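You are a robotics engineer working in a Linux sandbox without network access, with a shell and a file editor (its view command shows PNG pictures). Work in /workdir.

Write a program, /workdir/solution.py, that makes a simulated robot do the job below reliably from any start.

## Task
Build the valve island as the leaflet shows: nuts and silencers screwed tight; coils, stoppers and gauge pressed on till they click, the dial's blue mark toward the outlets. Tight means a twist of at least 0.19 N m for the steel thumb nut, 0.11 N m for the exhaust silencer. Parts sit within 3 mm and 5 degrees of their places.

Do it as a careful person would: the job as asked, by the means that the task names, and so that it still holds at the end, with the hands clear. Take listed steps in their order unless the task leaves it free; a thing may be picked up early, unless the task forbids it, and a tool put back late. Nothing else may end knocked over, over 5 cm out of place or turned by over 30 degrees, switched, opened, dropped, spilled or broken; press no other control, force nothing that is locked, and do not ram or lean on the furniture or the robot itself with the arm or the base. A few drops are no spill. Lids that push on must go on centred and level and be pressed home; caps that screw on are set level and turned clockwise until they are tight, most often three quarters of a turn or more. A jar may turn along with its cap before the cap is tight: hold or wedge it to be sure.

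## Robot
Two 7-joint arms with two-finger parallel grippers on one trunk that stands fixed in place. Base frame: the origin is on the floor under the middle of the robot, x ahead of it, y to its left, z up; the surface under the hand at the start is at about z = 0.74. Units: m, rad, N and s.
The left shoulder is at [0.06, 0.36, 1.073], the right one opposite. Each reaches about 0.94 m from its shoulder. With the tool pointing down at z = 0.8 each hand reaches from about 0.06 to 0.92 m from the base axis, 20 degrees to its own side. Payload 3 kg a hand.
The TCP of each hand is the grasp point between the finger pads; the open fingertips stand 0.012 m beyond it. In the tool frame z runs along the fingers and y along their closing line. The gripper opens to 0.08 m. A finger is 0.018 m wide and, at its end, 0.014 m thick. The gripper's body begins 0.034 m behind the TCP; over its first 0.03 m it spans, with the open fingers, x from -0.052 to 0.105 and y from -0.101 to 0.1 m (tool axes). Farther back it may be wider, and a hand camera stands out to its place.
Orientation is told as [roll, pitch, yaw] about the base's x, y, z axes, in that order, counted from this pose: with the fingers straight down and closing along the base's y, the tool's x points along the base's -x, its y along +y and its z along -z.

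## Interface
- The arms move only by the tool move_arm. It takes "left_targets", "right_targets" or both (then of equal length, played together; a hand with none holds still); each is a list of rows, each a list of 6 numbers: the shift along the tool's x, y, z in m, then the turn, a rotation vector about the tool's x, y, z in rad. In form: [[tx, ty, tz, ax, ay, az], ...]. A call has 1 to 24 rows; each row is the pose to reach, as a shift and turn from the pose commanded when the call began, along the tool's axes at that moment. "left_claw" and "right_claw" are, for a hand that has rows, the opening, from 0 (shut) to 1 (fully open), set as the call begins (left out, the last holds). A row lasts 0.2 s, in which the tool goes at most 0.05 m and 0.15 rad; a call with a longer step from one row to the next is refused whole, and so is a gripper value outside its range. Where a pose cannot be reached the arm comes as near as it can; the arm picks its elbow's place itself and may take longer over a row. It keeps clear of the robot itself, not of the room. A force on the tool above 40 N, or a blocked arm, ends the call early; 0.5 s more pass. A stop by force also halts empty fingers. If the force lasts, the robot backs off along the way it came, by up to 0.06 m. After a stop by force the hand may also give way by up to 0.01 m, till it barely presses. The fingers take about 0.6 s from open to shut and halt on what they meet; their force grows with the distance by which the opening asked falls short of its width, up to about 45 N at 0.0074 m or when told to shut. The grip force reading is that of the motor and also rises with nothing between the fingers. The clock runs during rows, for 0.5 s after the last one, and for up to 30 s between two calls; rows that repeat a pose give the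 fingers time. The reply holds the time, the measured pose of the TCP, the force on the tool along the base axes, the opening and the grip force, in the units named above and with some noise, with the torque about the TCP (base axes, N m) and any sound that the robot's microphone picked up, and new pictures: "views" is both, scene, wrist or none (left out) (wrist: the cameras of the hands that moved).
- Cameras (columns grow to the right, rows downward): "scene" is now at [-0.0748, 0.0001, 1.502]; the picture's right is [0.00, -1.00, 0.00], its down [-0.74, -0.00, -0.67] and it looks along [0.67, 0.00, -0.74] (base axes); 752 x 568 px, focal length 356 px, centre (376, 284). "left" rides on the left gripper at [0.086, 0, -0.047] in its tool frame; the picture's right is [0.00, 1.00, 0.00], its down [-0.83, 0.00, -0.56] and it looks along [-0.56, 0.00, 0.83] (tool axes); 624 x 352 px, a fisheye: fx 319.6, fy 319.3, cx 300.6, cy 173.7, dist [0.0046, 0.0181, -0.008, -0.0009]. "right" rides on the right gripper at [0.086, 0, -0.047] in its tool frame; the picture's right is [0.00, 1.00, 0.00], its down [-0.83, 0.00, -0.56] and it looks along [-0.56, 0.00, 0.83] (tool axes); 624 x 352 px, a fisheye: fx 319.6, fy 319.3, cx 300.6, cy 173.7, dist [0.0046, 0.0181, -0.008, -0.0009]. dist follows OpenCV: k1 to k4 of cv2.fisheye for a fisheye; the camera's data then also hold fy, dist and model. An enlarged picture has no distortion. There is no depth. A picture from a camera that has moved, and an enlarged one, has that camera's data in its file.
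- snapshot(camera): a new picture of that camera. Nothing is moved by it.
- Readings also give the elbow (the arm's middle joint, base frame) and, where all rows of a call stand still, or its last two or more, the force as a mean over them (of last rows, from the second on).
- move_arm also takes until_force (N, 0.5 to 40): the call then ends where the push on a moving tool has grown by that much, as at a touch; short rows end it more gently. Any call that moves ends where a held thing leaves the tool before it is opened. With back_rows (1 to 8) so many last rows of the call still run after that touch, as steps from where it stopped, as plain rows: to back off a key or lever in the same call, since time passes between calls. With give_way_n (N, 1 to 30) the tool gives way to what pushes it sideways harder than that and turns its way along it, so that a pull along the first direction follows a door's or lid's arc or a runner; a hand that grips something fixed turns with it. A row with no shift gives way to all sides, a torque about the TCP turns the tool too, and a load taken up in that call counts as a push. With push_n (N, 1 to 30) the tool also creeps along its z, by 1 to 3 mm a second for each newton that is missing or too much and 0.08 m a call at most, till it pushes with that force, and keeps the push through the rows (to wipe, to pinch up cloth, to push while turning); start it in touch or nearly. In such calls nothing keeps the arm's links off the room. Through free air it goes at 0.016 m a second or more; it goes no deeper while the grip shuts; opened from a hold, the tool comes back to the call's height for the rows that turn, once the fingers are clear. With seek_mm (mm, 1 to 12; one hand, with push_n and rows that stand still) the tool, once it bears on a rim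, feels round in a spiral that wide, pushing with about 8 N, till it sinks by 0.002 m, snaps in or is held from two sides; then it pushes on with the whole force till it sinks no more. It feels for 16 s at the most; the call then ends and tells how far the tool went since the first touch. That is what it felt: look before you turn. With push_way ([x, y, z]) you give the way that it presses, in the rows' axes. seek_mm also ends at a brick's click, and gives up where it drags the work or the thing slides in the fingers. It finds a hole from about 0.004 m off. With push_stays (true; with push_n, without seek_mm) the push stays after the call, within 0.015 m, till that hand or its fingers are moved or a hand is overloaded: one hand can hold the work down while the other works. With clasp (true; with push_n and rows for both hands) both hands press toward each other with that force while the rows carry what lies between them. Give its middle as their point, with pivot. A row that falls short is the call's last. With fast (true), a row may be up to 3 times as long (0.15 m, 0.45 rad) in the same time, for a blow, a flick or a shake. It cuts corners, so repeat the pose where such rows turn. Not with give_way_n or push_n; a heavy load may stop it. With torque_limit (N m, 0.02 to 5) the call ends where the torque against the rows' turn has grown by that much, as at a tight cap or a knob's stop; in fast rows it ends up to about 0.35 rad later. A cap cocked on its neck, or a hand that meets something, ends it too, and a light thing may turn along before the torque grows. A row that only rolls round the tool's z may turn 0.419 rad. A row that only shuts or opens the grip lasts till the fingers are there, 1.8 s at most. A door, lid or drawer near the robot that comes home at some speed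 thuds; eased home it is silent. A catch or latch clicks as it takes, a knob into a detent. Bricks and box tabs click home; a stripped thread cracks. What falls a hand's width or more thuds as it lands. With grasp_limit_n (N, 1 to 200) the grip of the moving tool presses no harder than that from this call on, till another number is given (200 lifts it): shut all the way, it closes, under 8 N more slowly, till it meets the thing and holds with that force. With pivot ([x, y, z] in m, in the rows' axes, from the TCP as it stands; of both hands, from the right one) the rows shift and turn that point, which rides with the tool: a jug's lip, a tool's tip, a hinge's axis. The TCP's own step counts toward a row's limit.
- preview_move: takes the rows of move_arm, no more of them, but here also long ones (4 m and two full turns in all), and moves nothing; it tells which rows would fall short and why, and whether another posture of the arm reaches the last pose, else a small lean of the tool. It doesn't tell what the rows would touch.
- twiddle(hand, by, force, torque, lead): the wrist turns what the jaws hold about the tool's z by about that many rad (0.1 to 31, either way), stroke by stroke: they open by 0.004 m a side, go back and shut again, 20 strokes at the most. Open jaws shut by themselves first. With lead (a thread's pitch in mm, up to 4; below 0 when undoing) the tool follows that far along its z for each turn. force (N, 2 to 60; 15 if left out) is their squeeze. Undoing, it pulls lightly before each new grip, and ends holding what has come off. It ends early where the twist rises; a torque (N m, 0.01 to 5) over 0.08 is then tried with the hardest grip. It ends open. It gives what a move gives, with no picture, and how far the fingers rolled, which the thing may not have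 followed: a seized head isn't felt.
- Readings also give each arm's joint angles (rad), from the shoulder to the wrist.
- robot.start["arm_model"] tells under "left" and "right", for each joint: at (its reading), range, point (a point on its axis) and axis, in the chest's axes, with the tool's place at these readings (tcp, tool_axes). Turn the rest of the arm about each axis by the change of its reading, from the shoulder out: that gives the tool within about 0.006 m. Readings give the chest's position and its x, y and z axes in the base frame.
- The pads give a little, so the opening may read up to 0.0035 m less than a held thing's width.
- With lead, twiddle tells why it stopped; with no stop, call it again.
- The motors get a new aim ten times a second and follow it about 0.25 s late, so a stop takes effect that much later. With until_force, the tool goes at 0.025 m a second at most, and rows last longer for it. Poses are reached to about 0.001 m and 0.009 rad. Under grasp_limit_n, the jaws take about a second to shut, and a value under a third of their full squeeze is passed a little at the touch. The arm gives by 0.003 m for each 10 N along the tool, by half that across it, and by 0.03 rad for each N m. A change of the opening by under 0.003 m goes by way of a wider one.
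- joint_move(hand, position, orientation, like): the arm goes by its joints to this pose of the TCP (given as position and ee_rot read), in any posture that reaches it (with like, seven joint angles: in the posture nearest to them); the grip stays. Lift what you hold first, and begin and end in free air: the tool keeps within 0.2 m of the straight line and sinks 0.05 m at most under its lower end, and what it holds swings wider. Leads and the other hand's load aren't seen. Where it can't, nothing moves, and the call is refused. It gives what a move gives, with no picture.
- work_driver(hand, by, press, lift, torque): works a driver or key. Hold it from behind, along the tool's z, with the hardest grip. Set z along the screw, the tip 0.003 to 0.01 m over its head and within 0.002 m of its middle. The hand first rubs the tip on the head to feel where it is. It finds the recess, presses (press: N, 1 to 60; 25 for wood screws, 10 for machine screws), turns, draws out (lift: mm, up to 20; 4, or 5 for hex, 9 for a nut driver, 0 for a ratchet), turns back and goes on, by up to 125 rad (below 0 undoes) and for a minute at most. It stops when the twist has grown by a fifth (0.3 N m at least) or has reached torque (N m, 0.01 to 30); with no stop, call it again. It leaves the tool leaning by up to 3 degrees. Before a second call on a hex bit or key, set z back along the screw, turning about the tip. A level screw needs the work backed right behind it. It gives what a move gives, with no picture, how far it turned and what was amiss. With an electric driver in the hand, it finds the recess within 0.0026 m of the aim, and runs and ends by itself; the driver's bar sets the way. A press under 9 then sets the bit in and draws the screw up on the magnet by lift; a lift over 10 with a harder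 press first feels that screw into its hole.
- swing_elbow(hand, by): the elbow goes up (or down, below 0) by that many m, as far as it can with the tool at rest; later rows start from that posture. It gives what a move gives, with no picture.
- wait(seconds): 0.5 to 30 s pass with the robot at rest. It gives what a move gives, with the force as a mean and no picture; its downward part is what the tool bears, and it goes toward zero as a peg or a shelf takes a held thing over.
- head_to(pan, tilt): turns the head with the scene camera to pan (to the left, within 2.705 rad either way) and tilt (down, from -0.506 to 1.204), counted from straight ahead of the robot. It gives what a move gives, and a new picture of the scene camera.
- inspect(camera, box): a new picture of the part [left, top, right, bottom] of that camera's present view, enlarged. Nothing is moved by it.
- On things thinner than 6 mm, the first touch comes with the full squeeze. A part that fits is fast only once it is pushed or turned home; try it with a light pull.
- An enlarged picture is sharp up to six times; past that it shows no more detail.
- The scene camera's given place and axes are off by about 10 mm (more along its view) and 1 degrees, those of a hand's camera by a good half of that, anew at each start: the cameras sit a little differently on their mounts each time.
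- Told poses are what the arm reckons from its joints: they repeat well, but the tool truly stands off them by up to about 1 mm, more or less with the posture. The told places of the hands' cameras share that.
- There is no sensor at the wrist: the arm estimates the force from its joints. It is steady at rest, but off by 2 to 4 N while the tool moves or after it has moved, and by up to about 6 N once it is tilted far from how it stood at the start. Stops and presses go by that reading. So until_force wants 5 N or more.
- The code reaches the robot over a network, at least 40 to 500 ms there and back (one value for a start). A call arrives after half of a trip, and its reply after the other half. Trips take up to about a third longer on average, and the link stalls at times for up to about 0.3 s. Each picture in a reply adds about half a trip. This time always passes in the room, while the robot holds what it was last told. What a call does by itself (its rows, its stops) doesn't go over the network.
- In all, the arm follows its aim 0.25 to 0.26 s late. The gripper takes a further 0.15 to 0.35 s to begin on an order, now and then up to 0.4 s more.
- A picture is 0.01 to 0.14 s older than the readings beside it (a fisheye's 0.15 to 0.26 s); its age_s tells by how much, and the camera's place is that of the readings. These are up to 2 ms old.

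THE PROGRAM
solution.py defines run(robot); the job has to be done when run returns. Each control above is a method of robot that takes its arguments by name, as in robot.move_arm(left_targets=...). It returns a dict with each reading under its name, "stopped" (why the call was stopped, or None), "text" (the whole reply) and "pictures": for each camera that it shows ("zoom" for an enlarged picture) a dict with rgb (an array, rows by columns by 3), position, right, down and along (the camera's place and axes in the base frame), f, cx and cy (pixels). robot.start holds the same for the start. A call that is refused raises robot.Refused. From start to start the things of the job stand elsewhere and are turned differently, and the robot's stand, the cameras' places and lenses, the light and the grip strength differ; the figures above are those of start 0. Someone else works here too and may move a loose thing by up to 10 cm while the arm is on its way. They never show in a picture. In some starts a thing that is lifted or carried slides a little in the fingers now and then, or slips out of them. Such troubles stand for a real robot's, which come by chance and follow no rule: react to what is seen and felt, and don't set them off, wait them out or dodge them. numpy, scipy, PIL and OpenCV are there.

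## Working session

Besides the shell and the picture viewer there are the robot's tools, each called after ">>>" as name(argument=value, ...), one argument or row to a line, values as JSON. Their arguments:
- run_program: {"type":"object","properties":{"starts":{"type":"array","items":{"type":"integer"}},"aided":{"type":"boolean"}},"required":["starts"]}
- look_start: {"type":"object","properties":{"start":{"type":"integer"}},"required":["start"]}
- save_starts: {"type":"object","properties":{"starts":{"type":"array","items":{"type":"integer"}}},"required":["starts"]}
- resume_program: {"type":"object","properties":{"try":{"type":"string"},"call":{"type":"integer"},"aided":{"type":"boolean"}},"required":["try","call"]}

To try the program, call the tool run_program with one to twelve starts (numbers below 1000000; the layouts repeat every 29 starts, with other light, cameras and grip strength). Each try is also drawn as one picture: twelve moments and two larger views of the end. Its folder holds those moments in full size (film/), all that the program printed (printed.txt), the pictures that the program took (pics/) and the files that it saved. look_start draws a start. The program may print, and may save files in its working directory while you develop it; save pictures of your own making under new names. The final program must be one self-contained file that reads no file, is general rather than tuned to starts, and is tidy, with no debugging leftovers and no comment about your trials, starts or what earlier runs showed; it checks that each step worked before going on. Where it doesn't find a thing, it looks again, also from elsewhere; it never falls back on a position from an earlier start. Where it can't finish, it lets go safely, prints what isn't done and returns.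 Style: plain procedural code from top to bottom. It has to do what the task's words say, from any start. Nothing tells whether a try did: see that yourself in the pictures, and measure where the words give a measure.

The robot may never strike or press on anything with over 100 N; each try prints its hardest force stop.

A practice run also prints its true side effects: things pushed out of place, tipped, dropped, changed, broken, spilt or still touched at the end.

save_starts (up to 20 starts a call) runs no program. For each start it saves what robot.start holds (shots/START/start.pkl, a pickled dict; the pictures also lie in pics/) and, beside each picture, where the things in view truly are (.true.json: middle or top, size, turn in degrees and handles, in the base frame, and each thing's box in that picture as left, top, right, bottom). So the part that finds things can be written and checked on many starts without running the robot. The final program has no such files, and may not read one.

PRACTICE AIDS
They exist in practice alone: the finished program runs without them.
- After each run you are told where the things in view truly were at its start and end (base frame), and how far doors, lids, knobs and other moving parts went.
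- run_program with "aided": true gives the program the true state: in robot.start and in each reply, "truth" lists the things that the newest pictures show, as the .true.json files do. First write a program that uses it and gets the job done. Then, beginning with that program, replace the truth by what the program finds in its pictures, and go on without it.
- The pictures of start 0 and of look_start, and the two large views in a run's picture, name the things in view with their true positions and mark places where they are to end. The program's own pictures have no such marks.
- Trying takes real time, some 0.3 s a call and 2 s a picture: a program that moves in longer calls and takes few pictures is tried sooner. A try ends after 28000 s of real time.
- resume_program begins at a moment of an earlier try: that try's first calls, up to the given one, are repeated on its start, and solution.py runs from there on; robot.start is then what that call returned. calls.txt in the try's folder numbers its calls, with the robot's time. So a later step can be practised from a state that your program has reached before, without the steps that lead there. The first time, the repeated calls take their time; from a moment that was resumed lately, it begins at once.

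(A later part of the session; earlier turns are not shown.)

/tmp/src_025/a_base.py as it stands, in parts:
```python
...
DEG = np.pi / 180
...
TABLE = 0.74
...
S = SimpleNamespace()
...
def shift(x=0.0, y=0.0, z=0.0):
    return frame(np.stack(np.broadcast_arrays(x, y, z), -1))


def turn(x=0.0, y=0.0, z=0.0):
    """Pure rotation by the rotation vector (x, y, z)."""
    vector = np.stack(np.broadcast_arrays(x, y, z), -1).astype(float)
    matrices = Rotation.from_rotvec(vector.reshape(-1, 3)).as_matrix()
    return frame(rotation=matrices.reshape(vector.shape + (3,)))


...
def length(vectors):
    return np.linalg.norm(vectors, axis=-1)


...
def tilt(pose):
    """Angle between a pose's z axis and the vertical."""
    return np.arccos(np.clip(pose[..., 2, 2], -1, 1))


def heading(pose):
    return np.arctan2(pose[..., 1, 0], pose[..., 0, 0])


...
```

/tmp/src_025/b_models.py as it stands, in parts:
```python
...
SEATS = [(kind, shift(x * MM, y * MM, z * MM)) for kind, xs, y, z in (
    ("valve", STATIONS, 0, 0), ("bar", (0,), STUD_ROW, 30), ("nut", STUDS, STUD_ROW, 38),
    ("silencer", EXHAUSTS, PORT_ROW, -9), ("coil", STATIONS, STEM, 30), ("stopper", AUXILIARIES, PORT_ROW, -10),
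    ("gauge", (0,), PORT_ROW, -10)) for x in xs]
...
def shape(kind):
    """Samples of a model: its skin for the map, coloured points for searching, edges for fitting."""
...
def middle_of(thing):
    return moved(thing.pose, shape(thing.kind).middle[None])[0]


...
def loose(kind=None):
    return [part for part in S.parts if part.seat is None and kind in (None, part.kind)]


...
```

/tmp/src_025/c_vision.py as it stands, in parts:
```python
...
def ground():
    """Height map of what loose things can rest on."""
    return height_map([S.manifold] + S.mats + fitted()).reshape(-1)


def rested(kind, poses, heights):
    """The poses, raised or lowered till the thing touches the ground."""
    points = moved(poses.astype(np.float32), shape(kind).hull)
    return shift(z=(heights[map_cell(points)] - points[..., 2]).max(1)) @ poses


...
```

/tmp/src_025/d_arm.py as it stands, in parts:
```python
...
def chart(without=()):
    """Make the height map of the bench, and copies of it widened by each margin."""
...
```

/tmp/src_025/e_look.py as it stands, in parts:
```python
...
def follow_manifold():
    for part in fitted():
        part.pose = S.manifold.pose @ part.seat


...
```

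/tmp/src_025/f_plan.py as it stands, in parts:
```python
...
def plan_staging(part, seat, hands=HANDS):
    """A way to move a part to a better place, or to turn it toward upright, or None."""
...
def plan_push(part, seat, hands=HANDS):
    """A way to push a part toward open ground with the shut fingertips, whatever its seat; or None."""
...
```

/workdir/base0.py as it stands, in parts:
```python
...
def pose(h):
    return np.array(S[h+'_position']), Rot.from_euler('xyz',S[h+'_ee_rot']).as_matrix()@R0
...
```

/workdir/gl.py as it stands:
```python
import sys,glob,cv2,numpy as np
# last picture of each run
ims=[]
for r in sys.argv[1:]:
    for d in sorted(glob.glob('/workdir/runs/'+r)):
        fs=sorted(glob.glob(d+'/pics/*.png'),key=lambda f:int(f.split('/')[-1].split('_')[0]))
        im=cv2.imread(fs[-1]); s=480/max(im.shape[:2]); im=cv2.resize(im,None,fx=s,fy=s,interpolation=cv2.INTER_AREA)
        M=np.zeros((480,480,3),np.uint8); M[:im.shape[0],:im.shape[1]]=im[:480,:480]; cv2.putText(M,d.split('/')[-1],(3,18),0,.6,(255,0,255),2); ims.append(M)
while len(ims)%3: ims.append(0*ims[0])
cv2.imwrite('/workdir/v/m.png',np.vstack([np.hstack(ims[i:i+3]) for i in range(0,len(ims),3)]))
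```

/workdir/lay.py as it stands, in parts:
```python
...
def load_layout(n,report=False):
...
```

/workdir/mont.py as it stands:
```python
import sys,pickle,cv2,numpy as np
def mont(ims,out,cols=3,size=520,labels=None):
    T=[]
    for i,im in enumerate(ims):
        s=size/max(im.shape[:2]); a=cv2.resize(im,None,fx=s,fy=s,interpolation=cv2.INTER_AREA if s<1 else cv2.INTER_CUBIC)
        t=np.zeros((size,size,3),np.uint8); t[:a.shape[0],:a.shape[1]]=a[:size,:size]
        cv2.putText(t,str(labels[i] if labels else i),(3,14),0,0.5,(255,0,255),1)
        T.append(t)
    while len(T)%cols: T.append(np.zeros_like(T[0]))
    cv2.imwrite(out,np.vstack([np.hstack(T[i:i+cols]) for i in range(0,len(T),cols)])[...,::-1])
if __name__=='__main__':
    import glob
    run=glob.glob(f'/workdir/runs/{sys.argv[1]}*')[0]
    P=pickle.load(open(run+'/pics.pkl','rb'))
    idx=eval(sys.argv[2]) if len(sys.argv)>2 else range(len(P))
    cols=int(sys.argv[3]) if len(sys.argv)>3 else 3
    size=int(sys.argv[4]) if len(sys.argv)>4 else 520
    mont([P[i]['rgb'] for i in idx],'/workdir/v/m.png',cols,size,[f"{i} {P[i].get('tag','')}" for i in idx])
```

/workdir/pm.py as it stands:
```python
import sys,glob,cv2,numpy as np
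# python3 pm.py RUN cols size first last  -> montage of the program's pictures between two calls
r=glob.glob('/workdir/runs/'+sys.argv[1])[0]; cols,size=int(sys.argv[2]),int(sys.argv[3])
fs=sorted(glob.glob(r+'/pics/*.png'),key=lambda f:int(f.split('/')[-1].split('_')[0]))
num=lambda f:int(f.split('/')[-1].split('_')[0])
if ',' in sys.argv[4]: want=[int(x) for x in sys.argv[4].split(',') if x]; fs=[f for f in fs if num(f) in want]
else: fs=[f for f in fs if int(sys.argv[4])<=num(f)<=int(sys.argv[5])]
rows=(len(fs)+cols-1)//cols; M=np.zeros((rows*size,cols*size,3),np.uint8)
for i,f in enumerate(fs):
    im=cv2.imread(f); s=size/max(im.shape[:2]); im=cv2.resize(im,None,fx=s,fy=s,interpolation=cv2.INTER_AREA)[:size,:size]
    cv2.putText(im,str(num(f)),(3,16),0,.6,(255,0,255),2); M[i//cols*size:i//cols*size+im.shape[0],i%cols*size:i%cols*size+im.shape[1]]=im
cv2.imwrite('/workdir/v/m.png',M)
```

>>> run_program(
  starts=[100,103,110,117,123,128],
)

```text
start 100: the program ran to its end; ended at 1259 s after 629 calls; force stops 0; side effects: none; picture: runs/026_start100/film.png
truly, at the start (base frame, m): valve manifold middle [0.657, 0.029, 0.778], turned -22.0 degrees; solenoid valve middle [0.525, 0.299, 0.77], turned 98.0 degrees; solenoid valve middle [0.445, 0.206, 0.763], turned -20.0 degrees; solenoid valve middle [0.83, 0.299, 0.768], turned 113.0 degrees; solenoid valve middle [0.587, 0.503, 0.763], turned 67.0 degrees; clamp bar middle [0.605, 0.302, 0.752], turned -79.0 degrees; valve coil middle [0.493, 0.409, 0.752], turned 127.0 degrees; valve coil middle [0.696, 0.226, 0.76], turned 34.0 degrees; valve coil middle [0.747, 0.495, 0.752], turned -90.0 degrees; valve coil middle [0.689, 0.497, 0.752], turned -4.0 degrees; steel thumb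 nut middle [0.582, -0.127, 0.76], turned -176.0 degrees; exhaust silencer middle [0.522, -0.297, 0.768], turned -76.0 degrees; blanking stopper middle [0.918, -0.276, 0.753], turned -84.0 degrees; steel thumb nut middle [0.536, -0.135, 0.76], turned -99.0 degrees; exhaust silencer middle [0.472, -0.196, 0.751], turned 8.0 degrees; blanking stopper middle [0.74, -0.157, 0.761], turned -174.0 degrees
truly, at the end (base frame, m): valve manifold middle [0.654, 0.03, 0.778], turned -24.0 degrees; solenoid valve middle [0.686, 0.051, 0.789], turned -24.0 degrees; solenoid valve middle [0.649, 0.067, 0.789], turned -24.0 degrees; solenoid valve middle [0.722, 0.035, 0.789], turned -24.0 degrees; solenoid valve middle [0.612, 0.083, 0.789], turned -24.0 degrees; clamp bar middle [0.662, 0.047, 0.8], turned -24.0 degrees; valve coil middle [0.727, 0.048, 0.809], turned 112.0 degrees; valve coil middle [0.618, 0.096, 0.809], turned 144.0 degrees; valve coil middle [0.691, 0.064, 0.809], turned -52.0 degrees; valve coil middle [0.655, 0.08, 0.809], turned -128.0 degrees; steel thumb nut middle [0.755, 0.005, 0.816], turned 91.0 degrees; exhaust silencer middle [0.554, 0.037, 0.777], turned 12.0 degrees; blanking stopper middle [0.684, -0.021, 0.769], turned 171.0 degrees; steel thumb nut middle [0.568, 0.087, 0.816], turned -147.0 degrees; exhaust silencer middle [0.727, -0.04, 0.777], turned 42.0 degrees; blanking stopper middle [0.597, 0.018, 0.769], turned -153.0 degrees
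The valve island is built.

start 103: the program ran to its end; ended at 1423 s after 686 calls; force stops 0; side effects: none; picture: runs/026_start103/film.png
truly, at the start (base frame, m): valve manifold middle [0.677, 0.0, 0.778], turned -90.0 degrees; solenoid valve middle [0.728, 0.317, 0.771], turned 69.0 degrees; solenoid valve middle [0.533, 0.202, 0.771], turned 47.0 degrees; solenoid valve middle [0.563, 0.075, 0.763], turned -147.0 degrees; solenoid valve middle [0.734, 0.252, 0.771], turned 9.0 degrees; clamp bar middle [0.543, 0.343, 0.752], turned -144.0 degrees; valve coil middle [0.834, 0.467, 0.752], turned -133.0 degrees; valve coil middle [0.794, 0.137, 0.752], turned -165.0 degrees; valve coil middle [0.783, 0.075, 0.752], turned -51.0 degrees; valve coil middle [0.789, -0.035, 0.752], turned -89.0 degrees; steel thumb nut middle [0.869, -0.259, 0.752], turned 44.0 degrees; exhaust silencer middle [0.555, -0.001, 0.76], turned 138.0 degrees; blanking stopper middle [0.552, -0.117, 0.753], turned 58.0 degrees; steel thumb nut middle [0.561, -0.282, 0.76], turned -169.0 degrees; exhaust silencer middle [0.522, -0.175, 0.76], turned 113.0 degrees; blanking stopper middle [0.595, -0.376, 0.761], turned -84.0 degrees
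truly, at the end (base frame, m): valve manifold middle [0.677, 0.001, 0.778], turned -90.0 degrees; solenoid valve middle [0.709, 0.061, 0.789], turned -90.0 degrees; solenoid valve middle [0.709, 0.021, 0.789], turned -91.0 degrees; solenoid valve middle [0.708, -0.059, 0.789], turned -91.0 degrees; solenoid valve middle [0.708, -0.02, 0.789], turned -90.0 degrees; clamp bar middle [0.695, 0.001, 0.8], turned -90.0 degrees; valve coil middle [0.723, 0.021, 0.809], turned -100.0 degrees; valve coil middle [0.722, -0.059, 0.809], turned 148.0 degrees; valve coil middle [0.723, 0.061, 0.809], turned 25.0 degrees; valve coil middle [0.722, -0.02, 0.809], turned -15.0 degrees; steel thumb nut middle [0.694, -0.101, 0.816], turned -152.0 degrees; exhaust silencer middle [0.642, 0.096, 0.777], turned -5.0 degrees; blanking stopper middle [0.642, 0.049, 0.769], turned 22.0 degrees; steel thumb nut middle [0.695, 0.103, 0.816], turned 123.0 degrees; exhaust silencer middle [0.642, -0.094, 0.777], turned -91.0 degrees; blanking stopper middle [0.642, -0.047, 0.769], turned -14.0 degrees
The valve island is built.

start 110: the program ran to its end; ended at 1397 s after 643 calls; force stops 0; side effects: none; picture: runs/026_start110/film.png
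truly, at the start (base frame, m): valve manifold middle [0.613, 0.009, 0.778], turned 11.0 degrees; solenoid valve middle [0.72, 0.448, 0.763], turned -157.0 degrees; solenoid valve middle [0.793, 0.082, 0.763], turned 11.0 degrees; solenoid valve middle [0.599, 0.456, 0.763], turned 91.0 degrees; solenoid valve middle [0.755, 0.31, 0.771], turned -11.0 degrees; clamp bar middle [0.592, 0.285, 0.752], turned -90.0 degrees; valve coil middle [0.55, 0.261, 0.76], turned 108.0 degrees; valve coil middle [0.44, 0.328, 0.752], turned -24.0 degrees; valve coil middle [0.903, 0.357, 0.752], turned -13.0 degrees; valve coil middle [0.5, 0.178, 0.752], turned -92.0 degrees; steel thumb nut middle [0.678, -0.131, 0.752], turned 29.0 degrees; exhaust silencer middle [0.647, -0.369, 0.768], turned 152.0 degrees; blanking stopper middle [0.801, -0.311, 0.761], turned -110.0 degrees; steel thumb nut middle [0.904, -0.373, 0.752], turned 110.0 degrees; exhaust silencer middle [0.557, -0.172, 0.768], turned 29.0 degrees; blanking stopper middle [0.612, -0.157, 0.753], turned 5.0 degrees
truly, at the end (base frame, m): valve manifold middle [0.613, 0.011, 0.778], turned 10.0 degrees; solenoid valve middle [0.627, 0.045, 0.789], turned 10.0 degrees; solenoid valve middle [0.666, 0.053, 0.789], turned 10.0 degrees; solenoid valve middle [0.588, 0.038, 0.789], turned 10.0 degrees; solenoid valve middle [0.549, 0.031, 0.789], turned 10.0 degrees; clamp bar middle [0.609, 0.028, 0.8], turned -170.0 degrees; valve coil middle [0.546, 0.045, 0.809], turned 71.0 degrees; valve coil middle [0.585, 0.052, 0.809], turned 38.0 degrees; valve coil middle [0.625, 0.059, 0.809], turned -61.0 degrees; valve coil middle [0.664, 0.067, 0.809], turned -93.0 degrees; steel thumb nut middle [0.509, 0.009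, 0.816], turned -31.0 degrees; exhaust silencer middle [0.713, -0.006, 0.777], turned -99.0 degrees; blanking stopper middle [0.666, -0.015, 0.769], turned -78.0 degrees; steel thumb nut middle [0.71, 0.046, 0.816], turned -109.0 degrees; exhaust silencer middle [0.526, -0.041, 0.777], turned -99.0 degrees; blanking stopper middle [0.572, -0.032, 0.769], turned 95.0 degrees
Trouble: the coil is not where it was seen before.
The valve island is built.

start 117: the program ran to its end; ended at 1769 s after 706 calls; force stops 0; side effects: none; picture: runs/026_start117/film.png
truly, at the start (base frame, m): valve manifold middle [0.677, 0.0, 0.778], turned -90.0 degrees; solenoid valve middle [0.699, 0.296, 0.771], turned 179.0 degrees; solenoid valve middle [0.943, 0.301, 0.763], turned 175.0 degrees; solenoid valve middle [0.788, 0.254, 0.771], turned -106.0 degrees; solenoid valve middle [0.736, 0.481, 0.763], turned -162.0 degrees; clamp bar middle [0.525, 0.231, 0.752], turned 107.0 degrees; valve coil middle [0.78, 0.106, 0.752], turned -68.0 degrees; valve coil middle [0.612, 0.213, 0.76], turned 153.0 degrees; valve coil middle [0.669, 0.455, 0.752], turned 142.0 degrees; valve coil middle [0.55, 0.051, 0.752], turned -41.0 degrees; steel thumb nut middle [0.689, -0.255, 0.76], turned 27.0 degrees; exhaust silencer middle [0.495, -0.22, 0.76], turned -168.0 degrees; blanking stopper middle [0.584, -0.033, 0.753], turned 16.0 degrees; steel thumb nut middle [0.49, 0.047, 0.752], turned 64.0 degrees; exhaust silencer middle [0.532, -0.114, 0.76], turned -6.0 degrees; blanking stopper middle [0.818, -0.217, 0.753], turned 114.0 degrees
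truly, at the end (base frame, m): valve manifold middle [0.677, -0.001, 0.778], turned -90.0 degrees; solenoid valve middle [0.708, -0.021, 0.789], turned -90.0 degrees; solenoid valve middle [0.708, -0.061, 0.789], turned -90.0 degrees; solenoid valve middle [0.708, 0.019, 0.789], turned -90.0 degrees; solenoid valve middle [0.708, 0.059, 0.789], turned -90.0 degrees; clamp bar middle [0.695, 0.0, 0.8], turned 90.0 degrees; valve coil middle [0.811, 0.049, 0.752], turned -17.0 degrees; valve coil middle [0.722, 0.019, 0.809], turned 68.0 degrees; valve coil middle [0.722, 0.059, 0.809], turned 55.0 degrees; valve coil middle [0.722, -0.021, 0.809], turned -114.0 degrees; steel thumb nut middle [0.694, -0.103, 0.816], turned -8.0 degrees; exhaust silencer middle [0.642, 0.094, 0.777], turned 6.0 degrees; blanking stopper middle [0.584, -0.033, 0.753], turned 16.0 degrees; steel thumb nut middle [0.694, 0.101, 0.817], turned -139.0 degrees; exhaust silencer middle [0.642, -0.096, 0.777], turned 34.0 degrees; blanking stopper middle [0.818, -0.217, 0.753], turned 114.0 degrees
Trouble: the coil has left the fingers.
Trouble: no hand finds room to take a coil.
Trouble: no hand finds room to take a coil.
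Trouble: no hand finds room to take a coil.
Trouble: no hand finds room to take the coil.
Trouble: no hand finds room to take a coil.
Trouble: no hand finds room to take the coil.
Trouble: no hand finds room to take a coil.
Trouble: no hand finds room to take a coil.
Trouble: no hand finds room to take a coil.
Trouble: no hand finds room to take a coil.
Trouble: no hand finds room to take a coil.
Not done: coil, stopper, stopper, gauge

start 123: the program ran to its end; ended at 1405 s after 650 calls; force stops 0; side effects: none; picture: runs/026_start123/film.png
truly, at the start (base frame, m): valve manifold middle [0.47, -0.092, 0.778], turned -4.0 degrees; solenoid valve middle [0.625, 0.258, 0.771], turned -28.0 degrees; solenoid valve middle [0.829, 0.22, 0.768], turned 140.0 degrees; solenoid valve middle [0.728, 0.287, 0.771], turned -59.0 degrees; solenoid valve middle [0.688, -0.065, 0.763], turned -114.0 degrees; clamp bar middle [0.873, 0.368, 0.744], turned -6.0 degrees; valve coil middle [0.553, 0.237, 0.76], turned -9.0 degrees; valve coil middle [0.788, 0.027, 0.752], turned 29.0 degrees; valve coil middle [0.534, 0.09, 0.76], turned 129.0 degrees; valve coil middle [0.487, 0.034, 0.752], turned 61.0 degrees; steel thumb nut middle [0.787, -0.132, 0.752], turned -26.0 degrees; exhaust silencer middle [0.467, -0.262, 0.751], turned 12.0 degrees; blanking stopper middle [0.773, -0.204, 0.753], turned -7.0 degrees; steel thumb nut middle [0.593, -0.439, 0.76], turned 85.0 degrees; exhaust silencer middle [0.695, -0.232, 0.76], turned -48.0 degrees; blanking stopper middle [0.723, -0.188, 0.753], turned 100.0 degrees
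truly, at the end (base frame, m): valve manifold middle [0.47, -0.094, 0.778], turned -4.0 degrees; solenoid valve middle [0.492, -0.064, 0.789], turned -5.0 degrees; solenoid valve middle [0.532, -0.067, 0.789], turned -5.0 degrees; solenoid valve middle [0.453, -0.061, 0.789], turned -4.0 degrees; solenoid valve middle [0.413, -0.057, 0.789], turned -4.0 degrees; clamp bar middle [0.472, -0.076, 0.8], turned -4.0 degrees; valve coil middle [0.493, -0.05, 0.809], turned -89.0 degrees; valve coil middle [0.534, -0.053, 0.809], turned -165.0 degrees; valve coil middle [0.414, -0.043, 0.809], turned 4.0 degrees; valve coil middle [0.454, -0.047, 0.809], turned 151.0 degrees; steel thumb nut middle [0.573, -0.084, 0.816], turned 98.0 degrees; exhaust silencer middle [0.562, -0.135, 0.777], turned 139.0 degrees; blanking stopper middle [0.42, -0.124, 0.769], turned 44.0 degrees; steel thumb nut middle [0.37, -0.069, 0.816], turned -43.0 degrees; exhaust silencer middle [0.373, -0.121, 0.777], turned 15.0 degrees; blanking stopper middle [0.515, -0.132, 0.769], turned 86.0 degrees
Trouble: the right hand did not arrive.
The valve island is built.

start 128: the program ran to its end; ended at 1393 s after 682 calls; force stops 0; side effects: none; picture: runs/026_start128/film.png
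truly, at the start (base frame, m): valve manifold middle [0.727, 0.1, 0.778], turned -90.0 degrees; solenoid valve middle [0.621, 0.313, 0.771], turned -114.0 degrees; solenoid valve middle [0.785, 0.421, 0.771], turned 2.0 degrees; solenoid valve middle [0.895, 0.489, 0.767], turned -104.0 degrees; solenoid valve middle [0.706, 0.256, 0.763], turned 89.0 degrees; clamp bar middle [0.844, 0.566, 0.744], turned 172.0 degrees; valve coil middle [0.594, 0.204, 0.752], turned -112.0 degrees; valve coil middle [0.728, 0.459, 0.76], turned -87.0 degrees; valve coil middle [0.632, 0.538, 0.752], turned -3.0 degrees; valve coil middle [0.644, 0.44, 0.76], turned -142.0 degrees; steel thumb nut middle [0.624, 0.08, 0.752], turned -43.0 degrees; exhaust silencer middle [0.652, -0.082, 0.768], turned 86.0 degrees; blanking stopper middle [0.567, -0.119, 0.753], turned -155.0 degrees; steel thumb nut middle [0.595, -0.202, 0.76], turned 25.0 degrees; exhaust silencer middle [0.864, -0.143, 0.768], turned -126.0 degrees; blanking stopper middle [0.703, -0.282, 0.761], turned 116.0 degrees
truly, at the end (base frame, m): valve manifold middle [0.727, 0.1, 0.778], turned -90.0 degrees; solenoid valve middle [0.758, 0.12, 0.789], turned -90.0 degrees; solenoid valve middle [0.758, 0.16, 0.789], turned -90.0 degrees; solenoid valve middle [0.758, 0.04, 0.789], turned -90.0 degrees; solenoid valve middle [0.758, 0.08, 0.789], turned -90.0 degrees; clamp bar middle [0.745, 0.1, 0.8], turned 90.0 degrees; valve coil middle [0.772, 0.16, 0.809], turned 71.0 degrees; valve coil middle [0.772, 0.12, 0.809], turned -21.0 degrees; valve coil middle [0.772, 0.04, 0.809], turned -83.0 degrees; valve coil middle [0.772, 0.08, 0.809], turned -173.0 degrees; steel thumb nut middle [0.744, 0.202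, 0.816], turned 1.0 degrees; exhaust silencer middle [0.692, 0.195, 0.777], turned 17.0 degrees; blanking stopper middle [0.692, 0.148, 0.769], turned -30.0 degrees; steel thumb nut middle [0.744, -0.002, 0.816], turned 113.0 degrees; exhaust silencer middle [0.692, 0.005, 0.777], turned -24.0 degrees; blanking stopper middle [0.692, 0.052, 0.769], turned -18.0 degrees
The valve island is built.
```

```bash
cd /workdir && python3 gl.py '026_start*' && cp v/m.png v/g.png && ls runs/026_start117/pics | grep png | tail -62 | tr '\n' ' '; tail -90 runs/026_start117/calls.txt | tr '\n' ';'
```

```text
661_zoom.png 662_zoom.png 663_zoom.png 664_zoom.png 665_zoom.png 668_zoom.png 670_zoom.png 674_zoom.png 677_zoom.png 678_zoom.png 679_zoom.png 680_zoom.png 681_zoom.png 682_zoom.png 684_zoom.png 686_zoom.png 688_zoom.png 689_zoom.png 690_zoom.png 691_zoom.png 692_zoom.png 693_zoom.png 695_zoom.png 697_zoom.png 702_zoom.png 705_zoom.png 706_zoom.png 707_zoom.png 708_zoom.png 709_zoom.png 710_zoom.png 712_zoom.png 714_zoom.png 716_zoom.png 717_zoom.png 718_zoom.png 719_zoom.png 720_zoom.png 721_zoom.png 723_zoom.png 725_zoom.png 727_zoom.png 728_zoom.png 729_zoom.png 730_zoom.png 731_zoom.png 733_zoom.png 735_zoom.png 737_zoom.png 739_zoom.png 740_zoom.png 741_zoom.png 742_zoom.png 743_zoom.png 744_zoom.png 746_zoom.png 748_zoom.png 752_zoom.png 755_zoom.png 763_zoom.png 764_zoom.png 765_zoom.png 617 1532.7 s inspect;618 1541.8 s move_arm;619 1543.9 s move_arm;620 1544.4 s inspect;621 1545.1 s inspect;622 1545.7 s inspect;623 1551.6 s inspect;624 1552.2 s inspect;625 1552.9 s inspect;626 1558.5 s move_arm;627 1559.0 s inspect;628 1562.7 s move_arm;629 1563.2 s inspect;630 1571.8 s move_arm;631 1572.3 s inspect;632 1573.0 s inspect;633 1573.7 s inspect;634 1580.7 s inspect;635 1581.4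 s inspect;636 1582.1 s inspect;637 1587.9 s move_arm;638 1588.4 s inspect;639 1591.8 s move_arm;640 1592.2 s inspect;641 1597.4 s move_arm;642 1600.0 s joint_move;643 1601.8 s move_arm;644 1602.2 s inspect;645 1611.1 s move_arm;646 1613.3 s move_arm;647 1613.8 s inspect;648 1614.5 s inspect;649 1615.2 s inspect;650 1620.6 s inspect;651 1621.3 s inspect;652 1622.0 s inspect;653 1628.2 s move_arm;654 1628.6 s inspect;655 1632.2 s move_arm;656 1632.7 s inspect;657 1643.3 s move_arm;658 1643.7 s inspect;659 1644.4 s inspect;660 1645.0 s inspect;661 1651.2 s inspect;662 1651.8 s inspect;663 1652.6 s inspect;664 1658.9 s move_arm;665 1659.3 s inspect;666 1663.2 s move_arm;667 1663.7 s inspect;668 1673.3 s move_arm;669 1673.8 s inspect;670 1674.4 s inspect;671 1675.1 s inspect;672 1683.5 s inspect;673 1684.3 s inspect;674 1684.9 s inspect;675 1690.7 s move_arm;676 1691.1 s inspect;677 1695.1 s move_arm;678 1695.5 s inspect;679 1704.5 s move_arm;680 1705.0 s inspect;681 1705.6 s inspect;682 1706.3 s inspect;683 1712.9 s inspect;684 1713.6 s inspect;685 1714.3 s inspect;686 1720.2 s move_arm;687 1720.6 s inspect;688 1724.5 s move_arm;689 1725.0 s inspect;690 1730.4 s move_arm;691 1733.1 s joint_move;692 1734.8 s move_arm;693 1735.2 s inspect;694 1743.4 s move_arm;695 1745.0 s move_arm;696 1745.4 s inspect;697 1748.8 s move_arm;698 1752.0 s move_arm;699 1754.3 s move_arm;700 1756.1 s move_arm;701 1759.4 s move_arm;702 1761.2 s move_arm;703 1766.5 s move_arm;704 1766.9 s inspect;705 1767.6 s inspect;706 1768.3 s inspect;
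```

View /workdir/v/g.png

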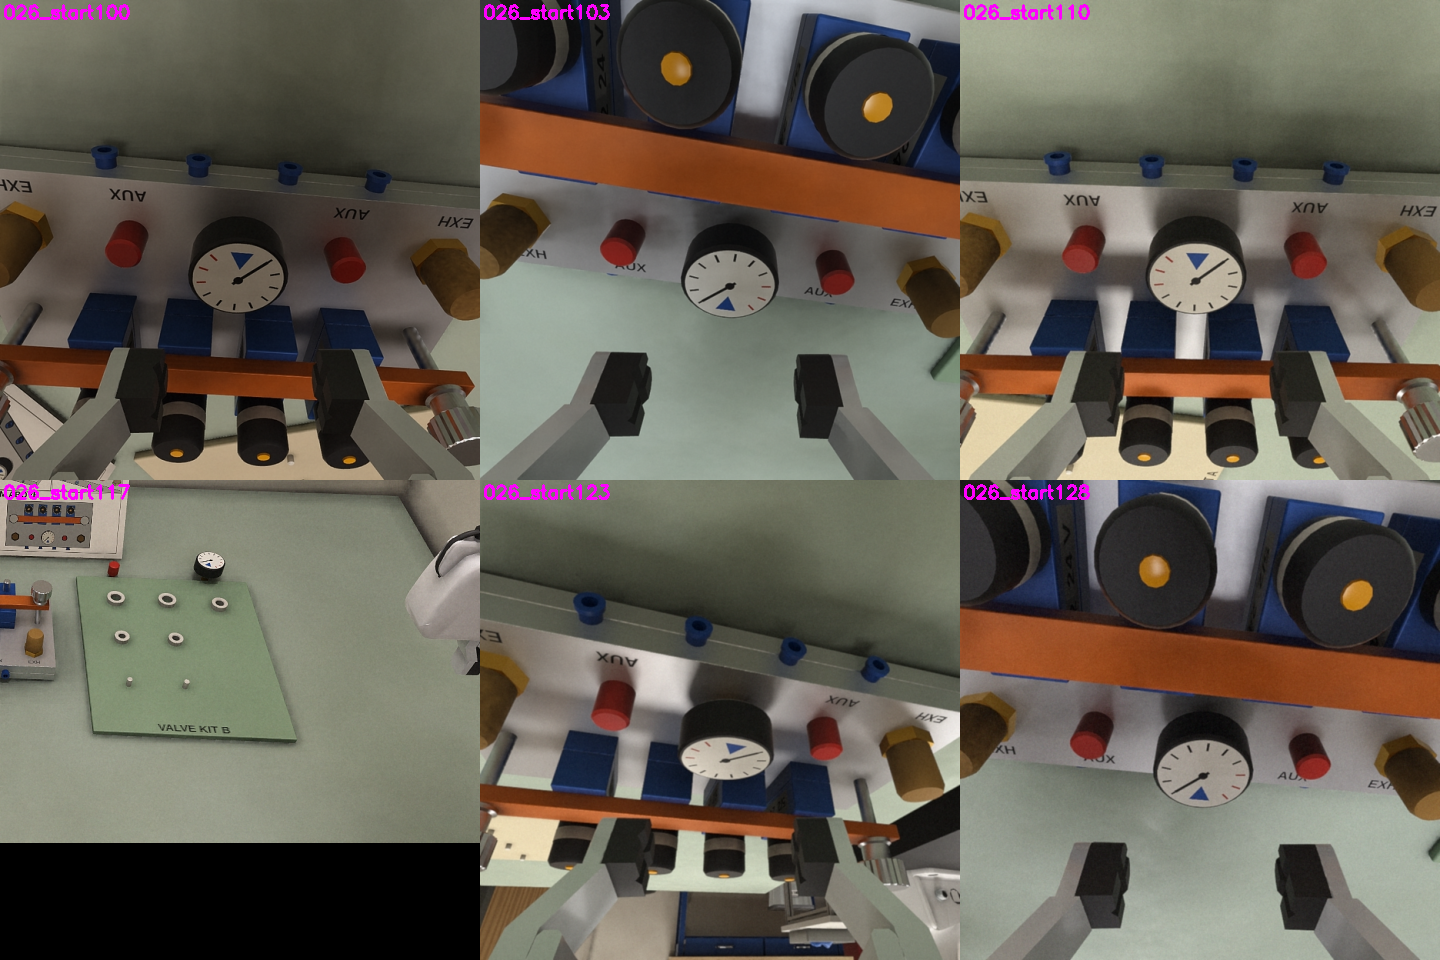

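```bash
cd /workdir && ls runs/026_start117/pics | grep png | tail -100 | head -42 | tr '\n' ' '; python3 pm.py 026_start117 5 300 615 662; sed -n 555,617p runs/026_start117/calls.txt | tr '\n' ';'
```

```text
547_zoom.png 556_zoom.png 558_zoom.png 561_zoom.png 567_zoom.png 576_zoom.png 578_zoom.png 580_zoom.png 588_zoom.png 589_zoom.png 590_zoom.png 595_zoom.png 600_zoom.png 602_zoom.png 608_zoom.png 610_zoom.png 613_zoom.png 619_zoom.png 621_zoom.png 627_zoom.png 629_zoom.png 638_zoom.png 639_zoom.png 640_zoom.png 641_zoom.png 642_zoom.png 643_zoom.png 645_zoom.png 647_zoom.png 649_zoom.png 650_zoom.png 651_zoom.png 652_zoom.png 653_zoom.png 654_zoom.png 656_zoom.png 658_zoom.png 660_zoom.png 661_zoom.png 662_zoom.png 663_zoom.png 664_zoom.png 555 1356.9 s move_arm;556 1357.3 s inspect;557 1365.0 s move_arm;558 1365.5 s inspect;559 1368.9 s move_arm;560 1371.9 s move_arm;561 1374.4 s move_arm;562 1376.2 s move_arm;563 1383.0 s move_arm;564 1383.4 s inspect;565 1391.9 s move_arm;566 1392.4 s inspect;567 1395.3 s move_arm;568 1398.5 s move_arm;569 1402.2 s move_arm;570 1404.0 s move_arm;571 1411.0 s move_arm;572 1411.5 s inspect;573 1418.9 s move_arm;574 1419.4 s inspect;575 1423.0 s move_arm;576 1426.2 s move_arm;577 1428.5 s move_arm;578 1430.3 s move_arm;579 1434.1 s move_arm;580 1435.9 s move_arm;581 1441.0 s move_arm;582 1441.4 s inspect;583 1442.1 s inspect;584 1442.7 s inspect;585 1448.7 s inspect;586 1449.3 s inspect;587 1450.0 s inspect;588 1456.0 s move_arm;589 1456.5 s inspect;590 1460.0 s move_arm;591 1460.4 s inspect;592 1470.5 s move_arm;593 1470.9 s inspect;594 1471.7 s inspect;595 1472.3 s inspect;596 1480.3 s inspect;597 1481.0 s inspect;598 1481.7 s inspect;599 1487.9 s move_arm;600 1488.3 s inspect;601 1492.2 s move_arm;602 1492.7 s inspect;603 1502.4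 s move_arm;604 1502.9 s inspect;605 1503.6 s inspect;606 1504.2 s inspect;607 1510.9 s inspect;608 1511.6 s inspect;609 1512.2 s inspect;610 1518.2 s move_arm;611 1518.6 s inspect;612 1522.2 s move_arm;613 1522.6 s inspect;614 1527.9 s move_arm;615 1530.6 s joint_move;616 1532.3 s move_arm;617 1532.7 s inspect;
```

View /workdir/v/m.png

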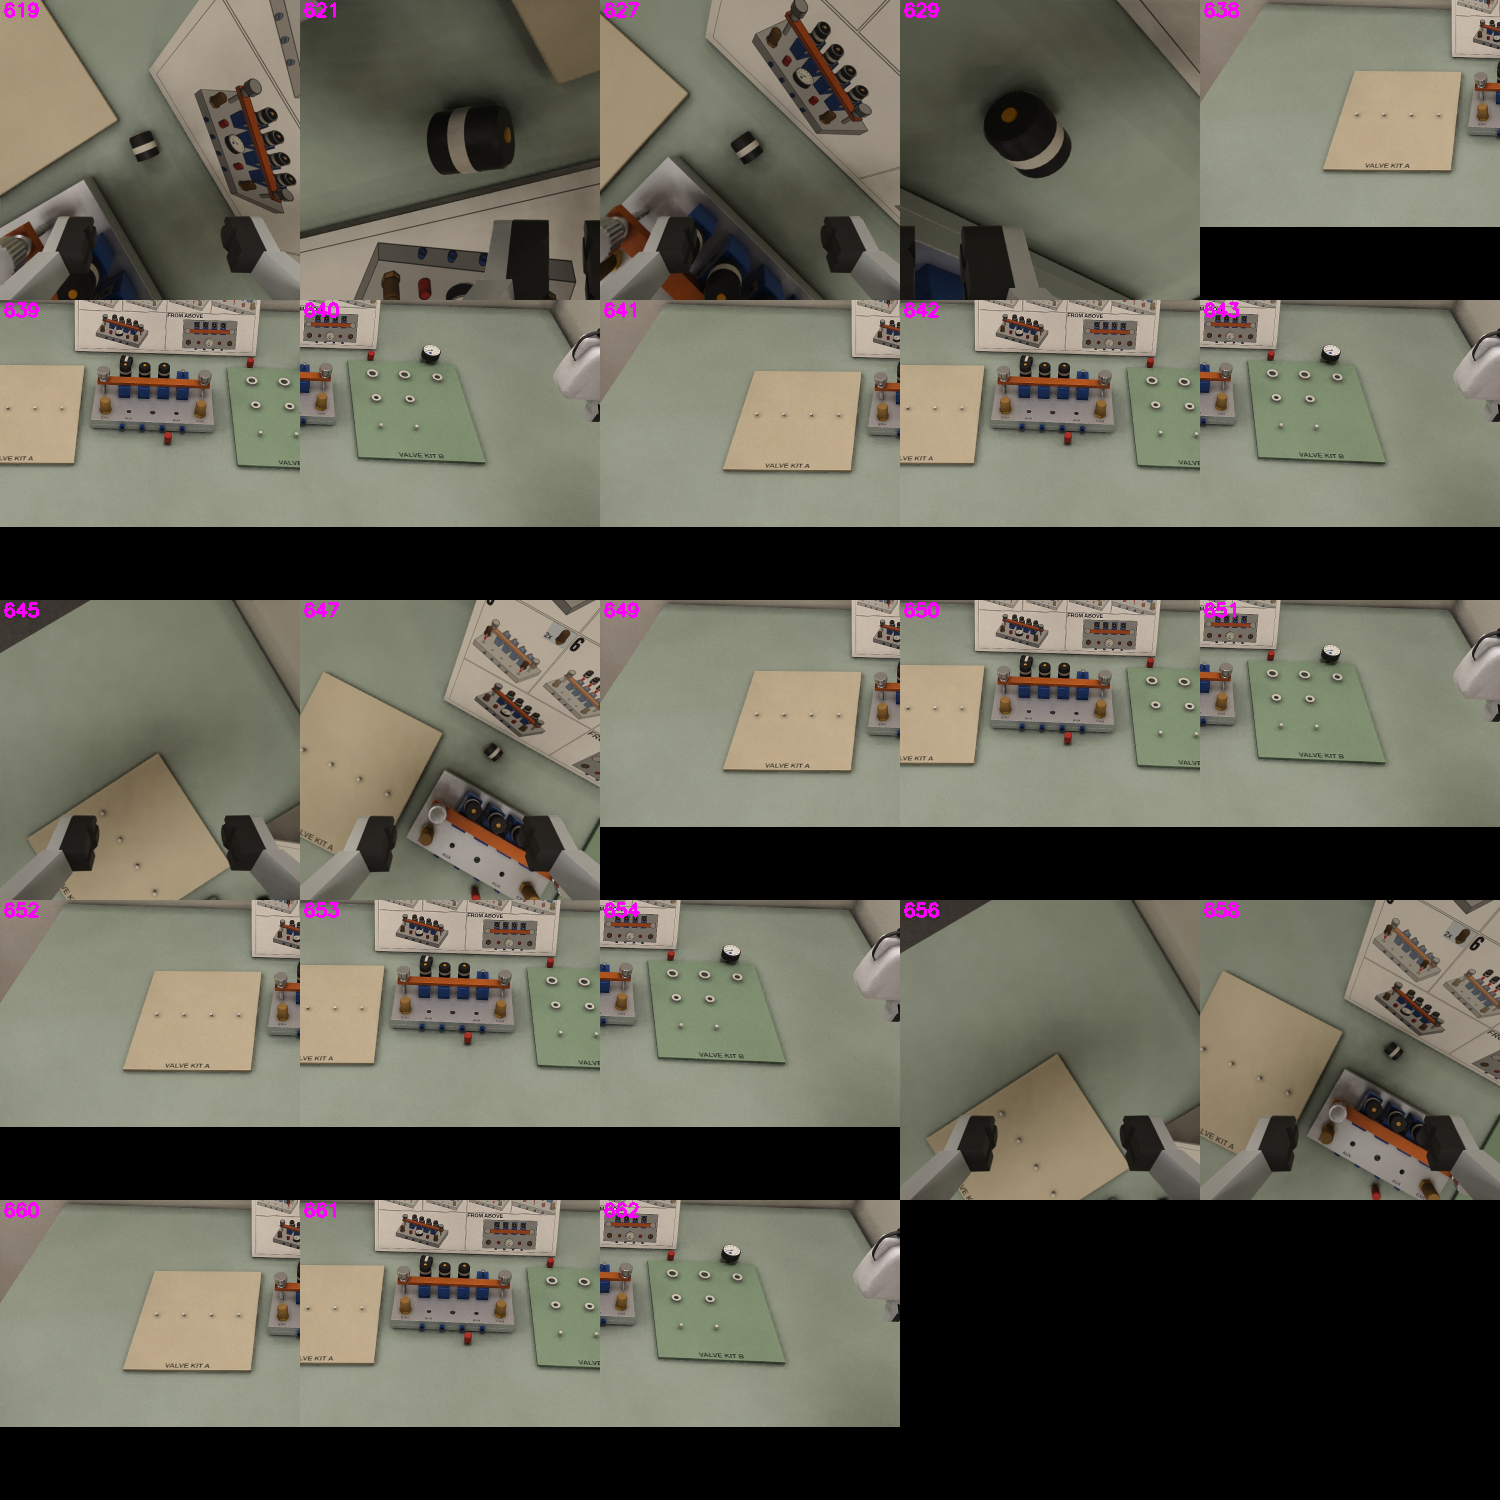

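```bash
cd /workdir && python3 pm.py 026_start117 5 300 "578,580,588,590,595,600,602,608,610,613,670,674,697,702,755,"; cat > t51.py <<'EOF'
from lay import *
import sys,time
def setup(n=1,upto=12):
    load_layout(n)
    for kind,seat in SEATS[:upto]:
        p=min(loose(kind),key=lambda p:-length(middle_of(p)-middle_of(S.manifold))); p.seat=seat
    follow_manifold()
def lay(part,x,y,yaw):
    part.pose=rested(part.kind,(shift(x,y,TABLE+.012)@turn(z=yaw*DEG)@turn(y=np.pi/2)@shift(*-shape(part.kind).middle))[None],ground())[0]
if __name__=='__main__':
    setup(); print('manifold',S.manifold.pose[:3,3],heading(S.manifold.pose)/DEG,'leaflet',S.leaflet.pose[:3,3],S.leaflet.pose[:3,2])
    part=loose('coil')[0]; seat=SEATS[12][1]
    for x,y,yaw in [(.811,.049,a) for a in (0,45,90,135,180,270)]+[(.80,.10,a) for a in (0,45,90,135,180,270)]:
        lay(part,x,y,yaw); t0=time.time()
        chart(without=[part]); out=[]
        pl=plan_staging(part,seat); out.append(pl and (pl.hand,round(pl.cost,1),round(tilt(pl.spot)/DEG)))
        pl=plan_push(part,seat); out.append(pl and (pl.hand,round(pl.cost,1),pl.push.round(3).tolist()))
        print(x,y,yaw,out,round(time.time()-t0,1))
EOF
python3 t51.py
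```

```text
manifold [ 0.71 -0.    0.77] -89.88121908630492 leaflet [ 0.85 -0.03  0.74] [0.5  0.01 0.87]
0.811 0.049 0 [None, None] 2.3
0.811 0.049 45 [None, None] 2.0
0.811 0.049 90 [None, None] 1.3
0.811 0.049 135 [None, None] 1.4
0.811 0.049 180 [None, None] 1.7
0.811 0.049 270 [None, ('left', np.float64(2.7), [0.015, -0.017, 0.0])] 1.5
0.8 0.1 0 [('left', np.float64(10.3), 90), ('left', np.float64(-0.6), [-0.007, -0.037, 0.0])] 3.0
0.8 0.1 45 [('left', np.float64(10.3), 90), ('left', np.float64(-1.1), [-0.001, -0.063, 0.0])] 3.7
0.8 0.1 90 [None, ('left', np.float64(-0.6), [-0.006, -0.042, 0.0])] 3.2
0.8 0.1 135 [None, ('left', np.float64(-0.6), [0.012, -0.036, 0.0])] 2.8
0.8 0.1 180 [('left', np.float64(10.9), 90), ('left', np.float64(-0.4), [0.003, -0.061, 0.0])] 4.5
0.8 0.1 270 [None, ('left', np.float64(-0.8), [0.009, -0.048, 0.0])] 4.1
```

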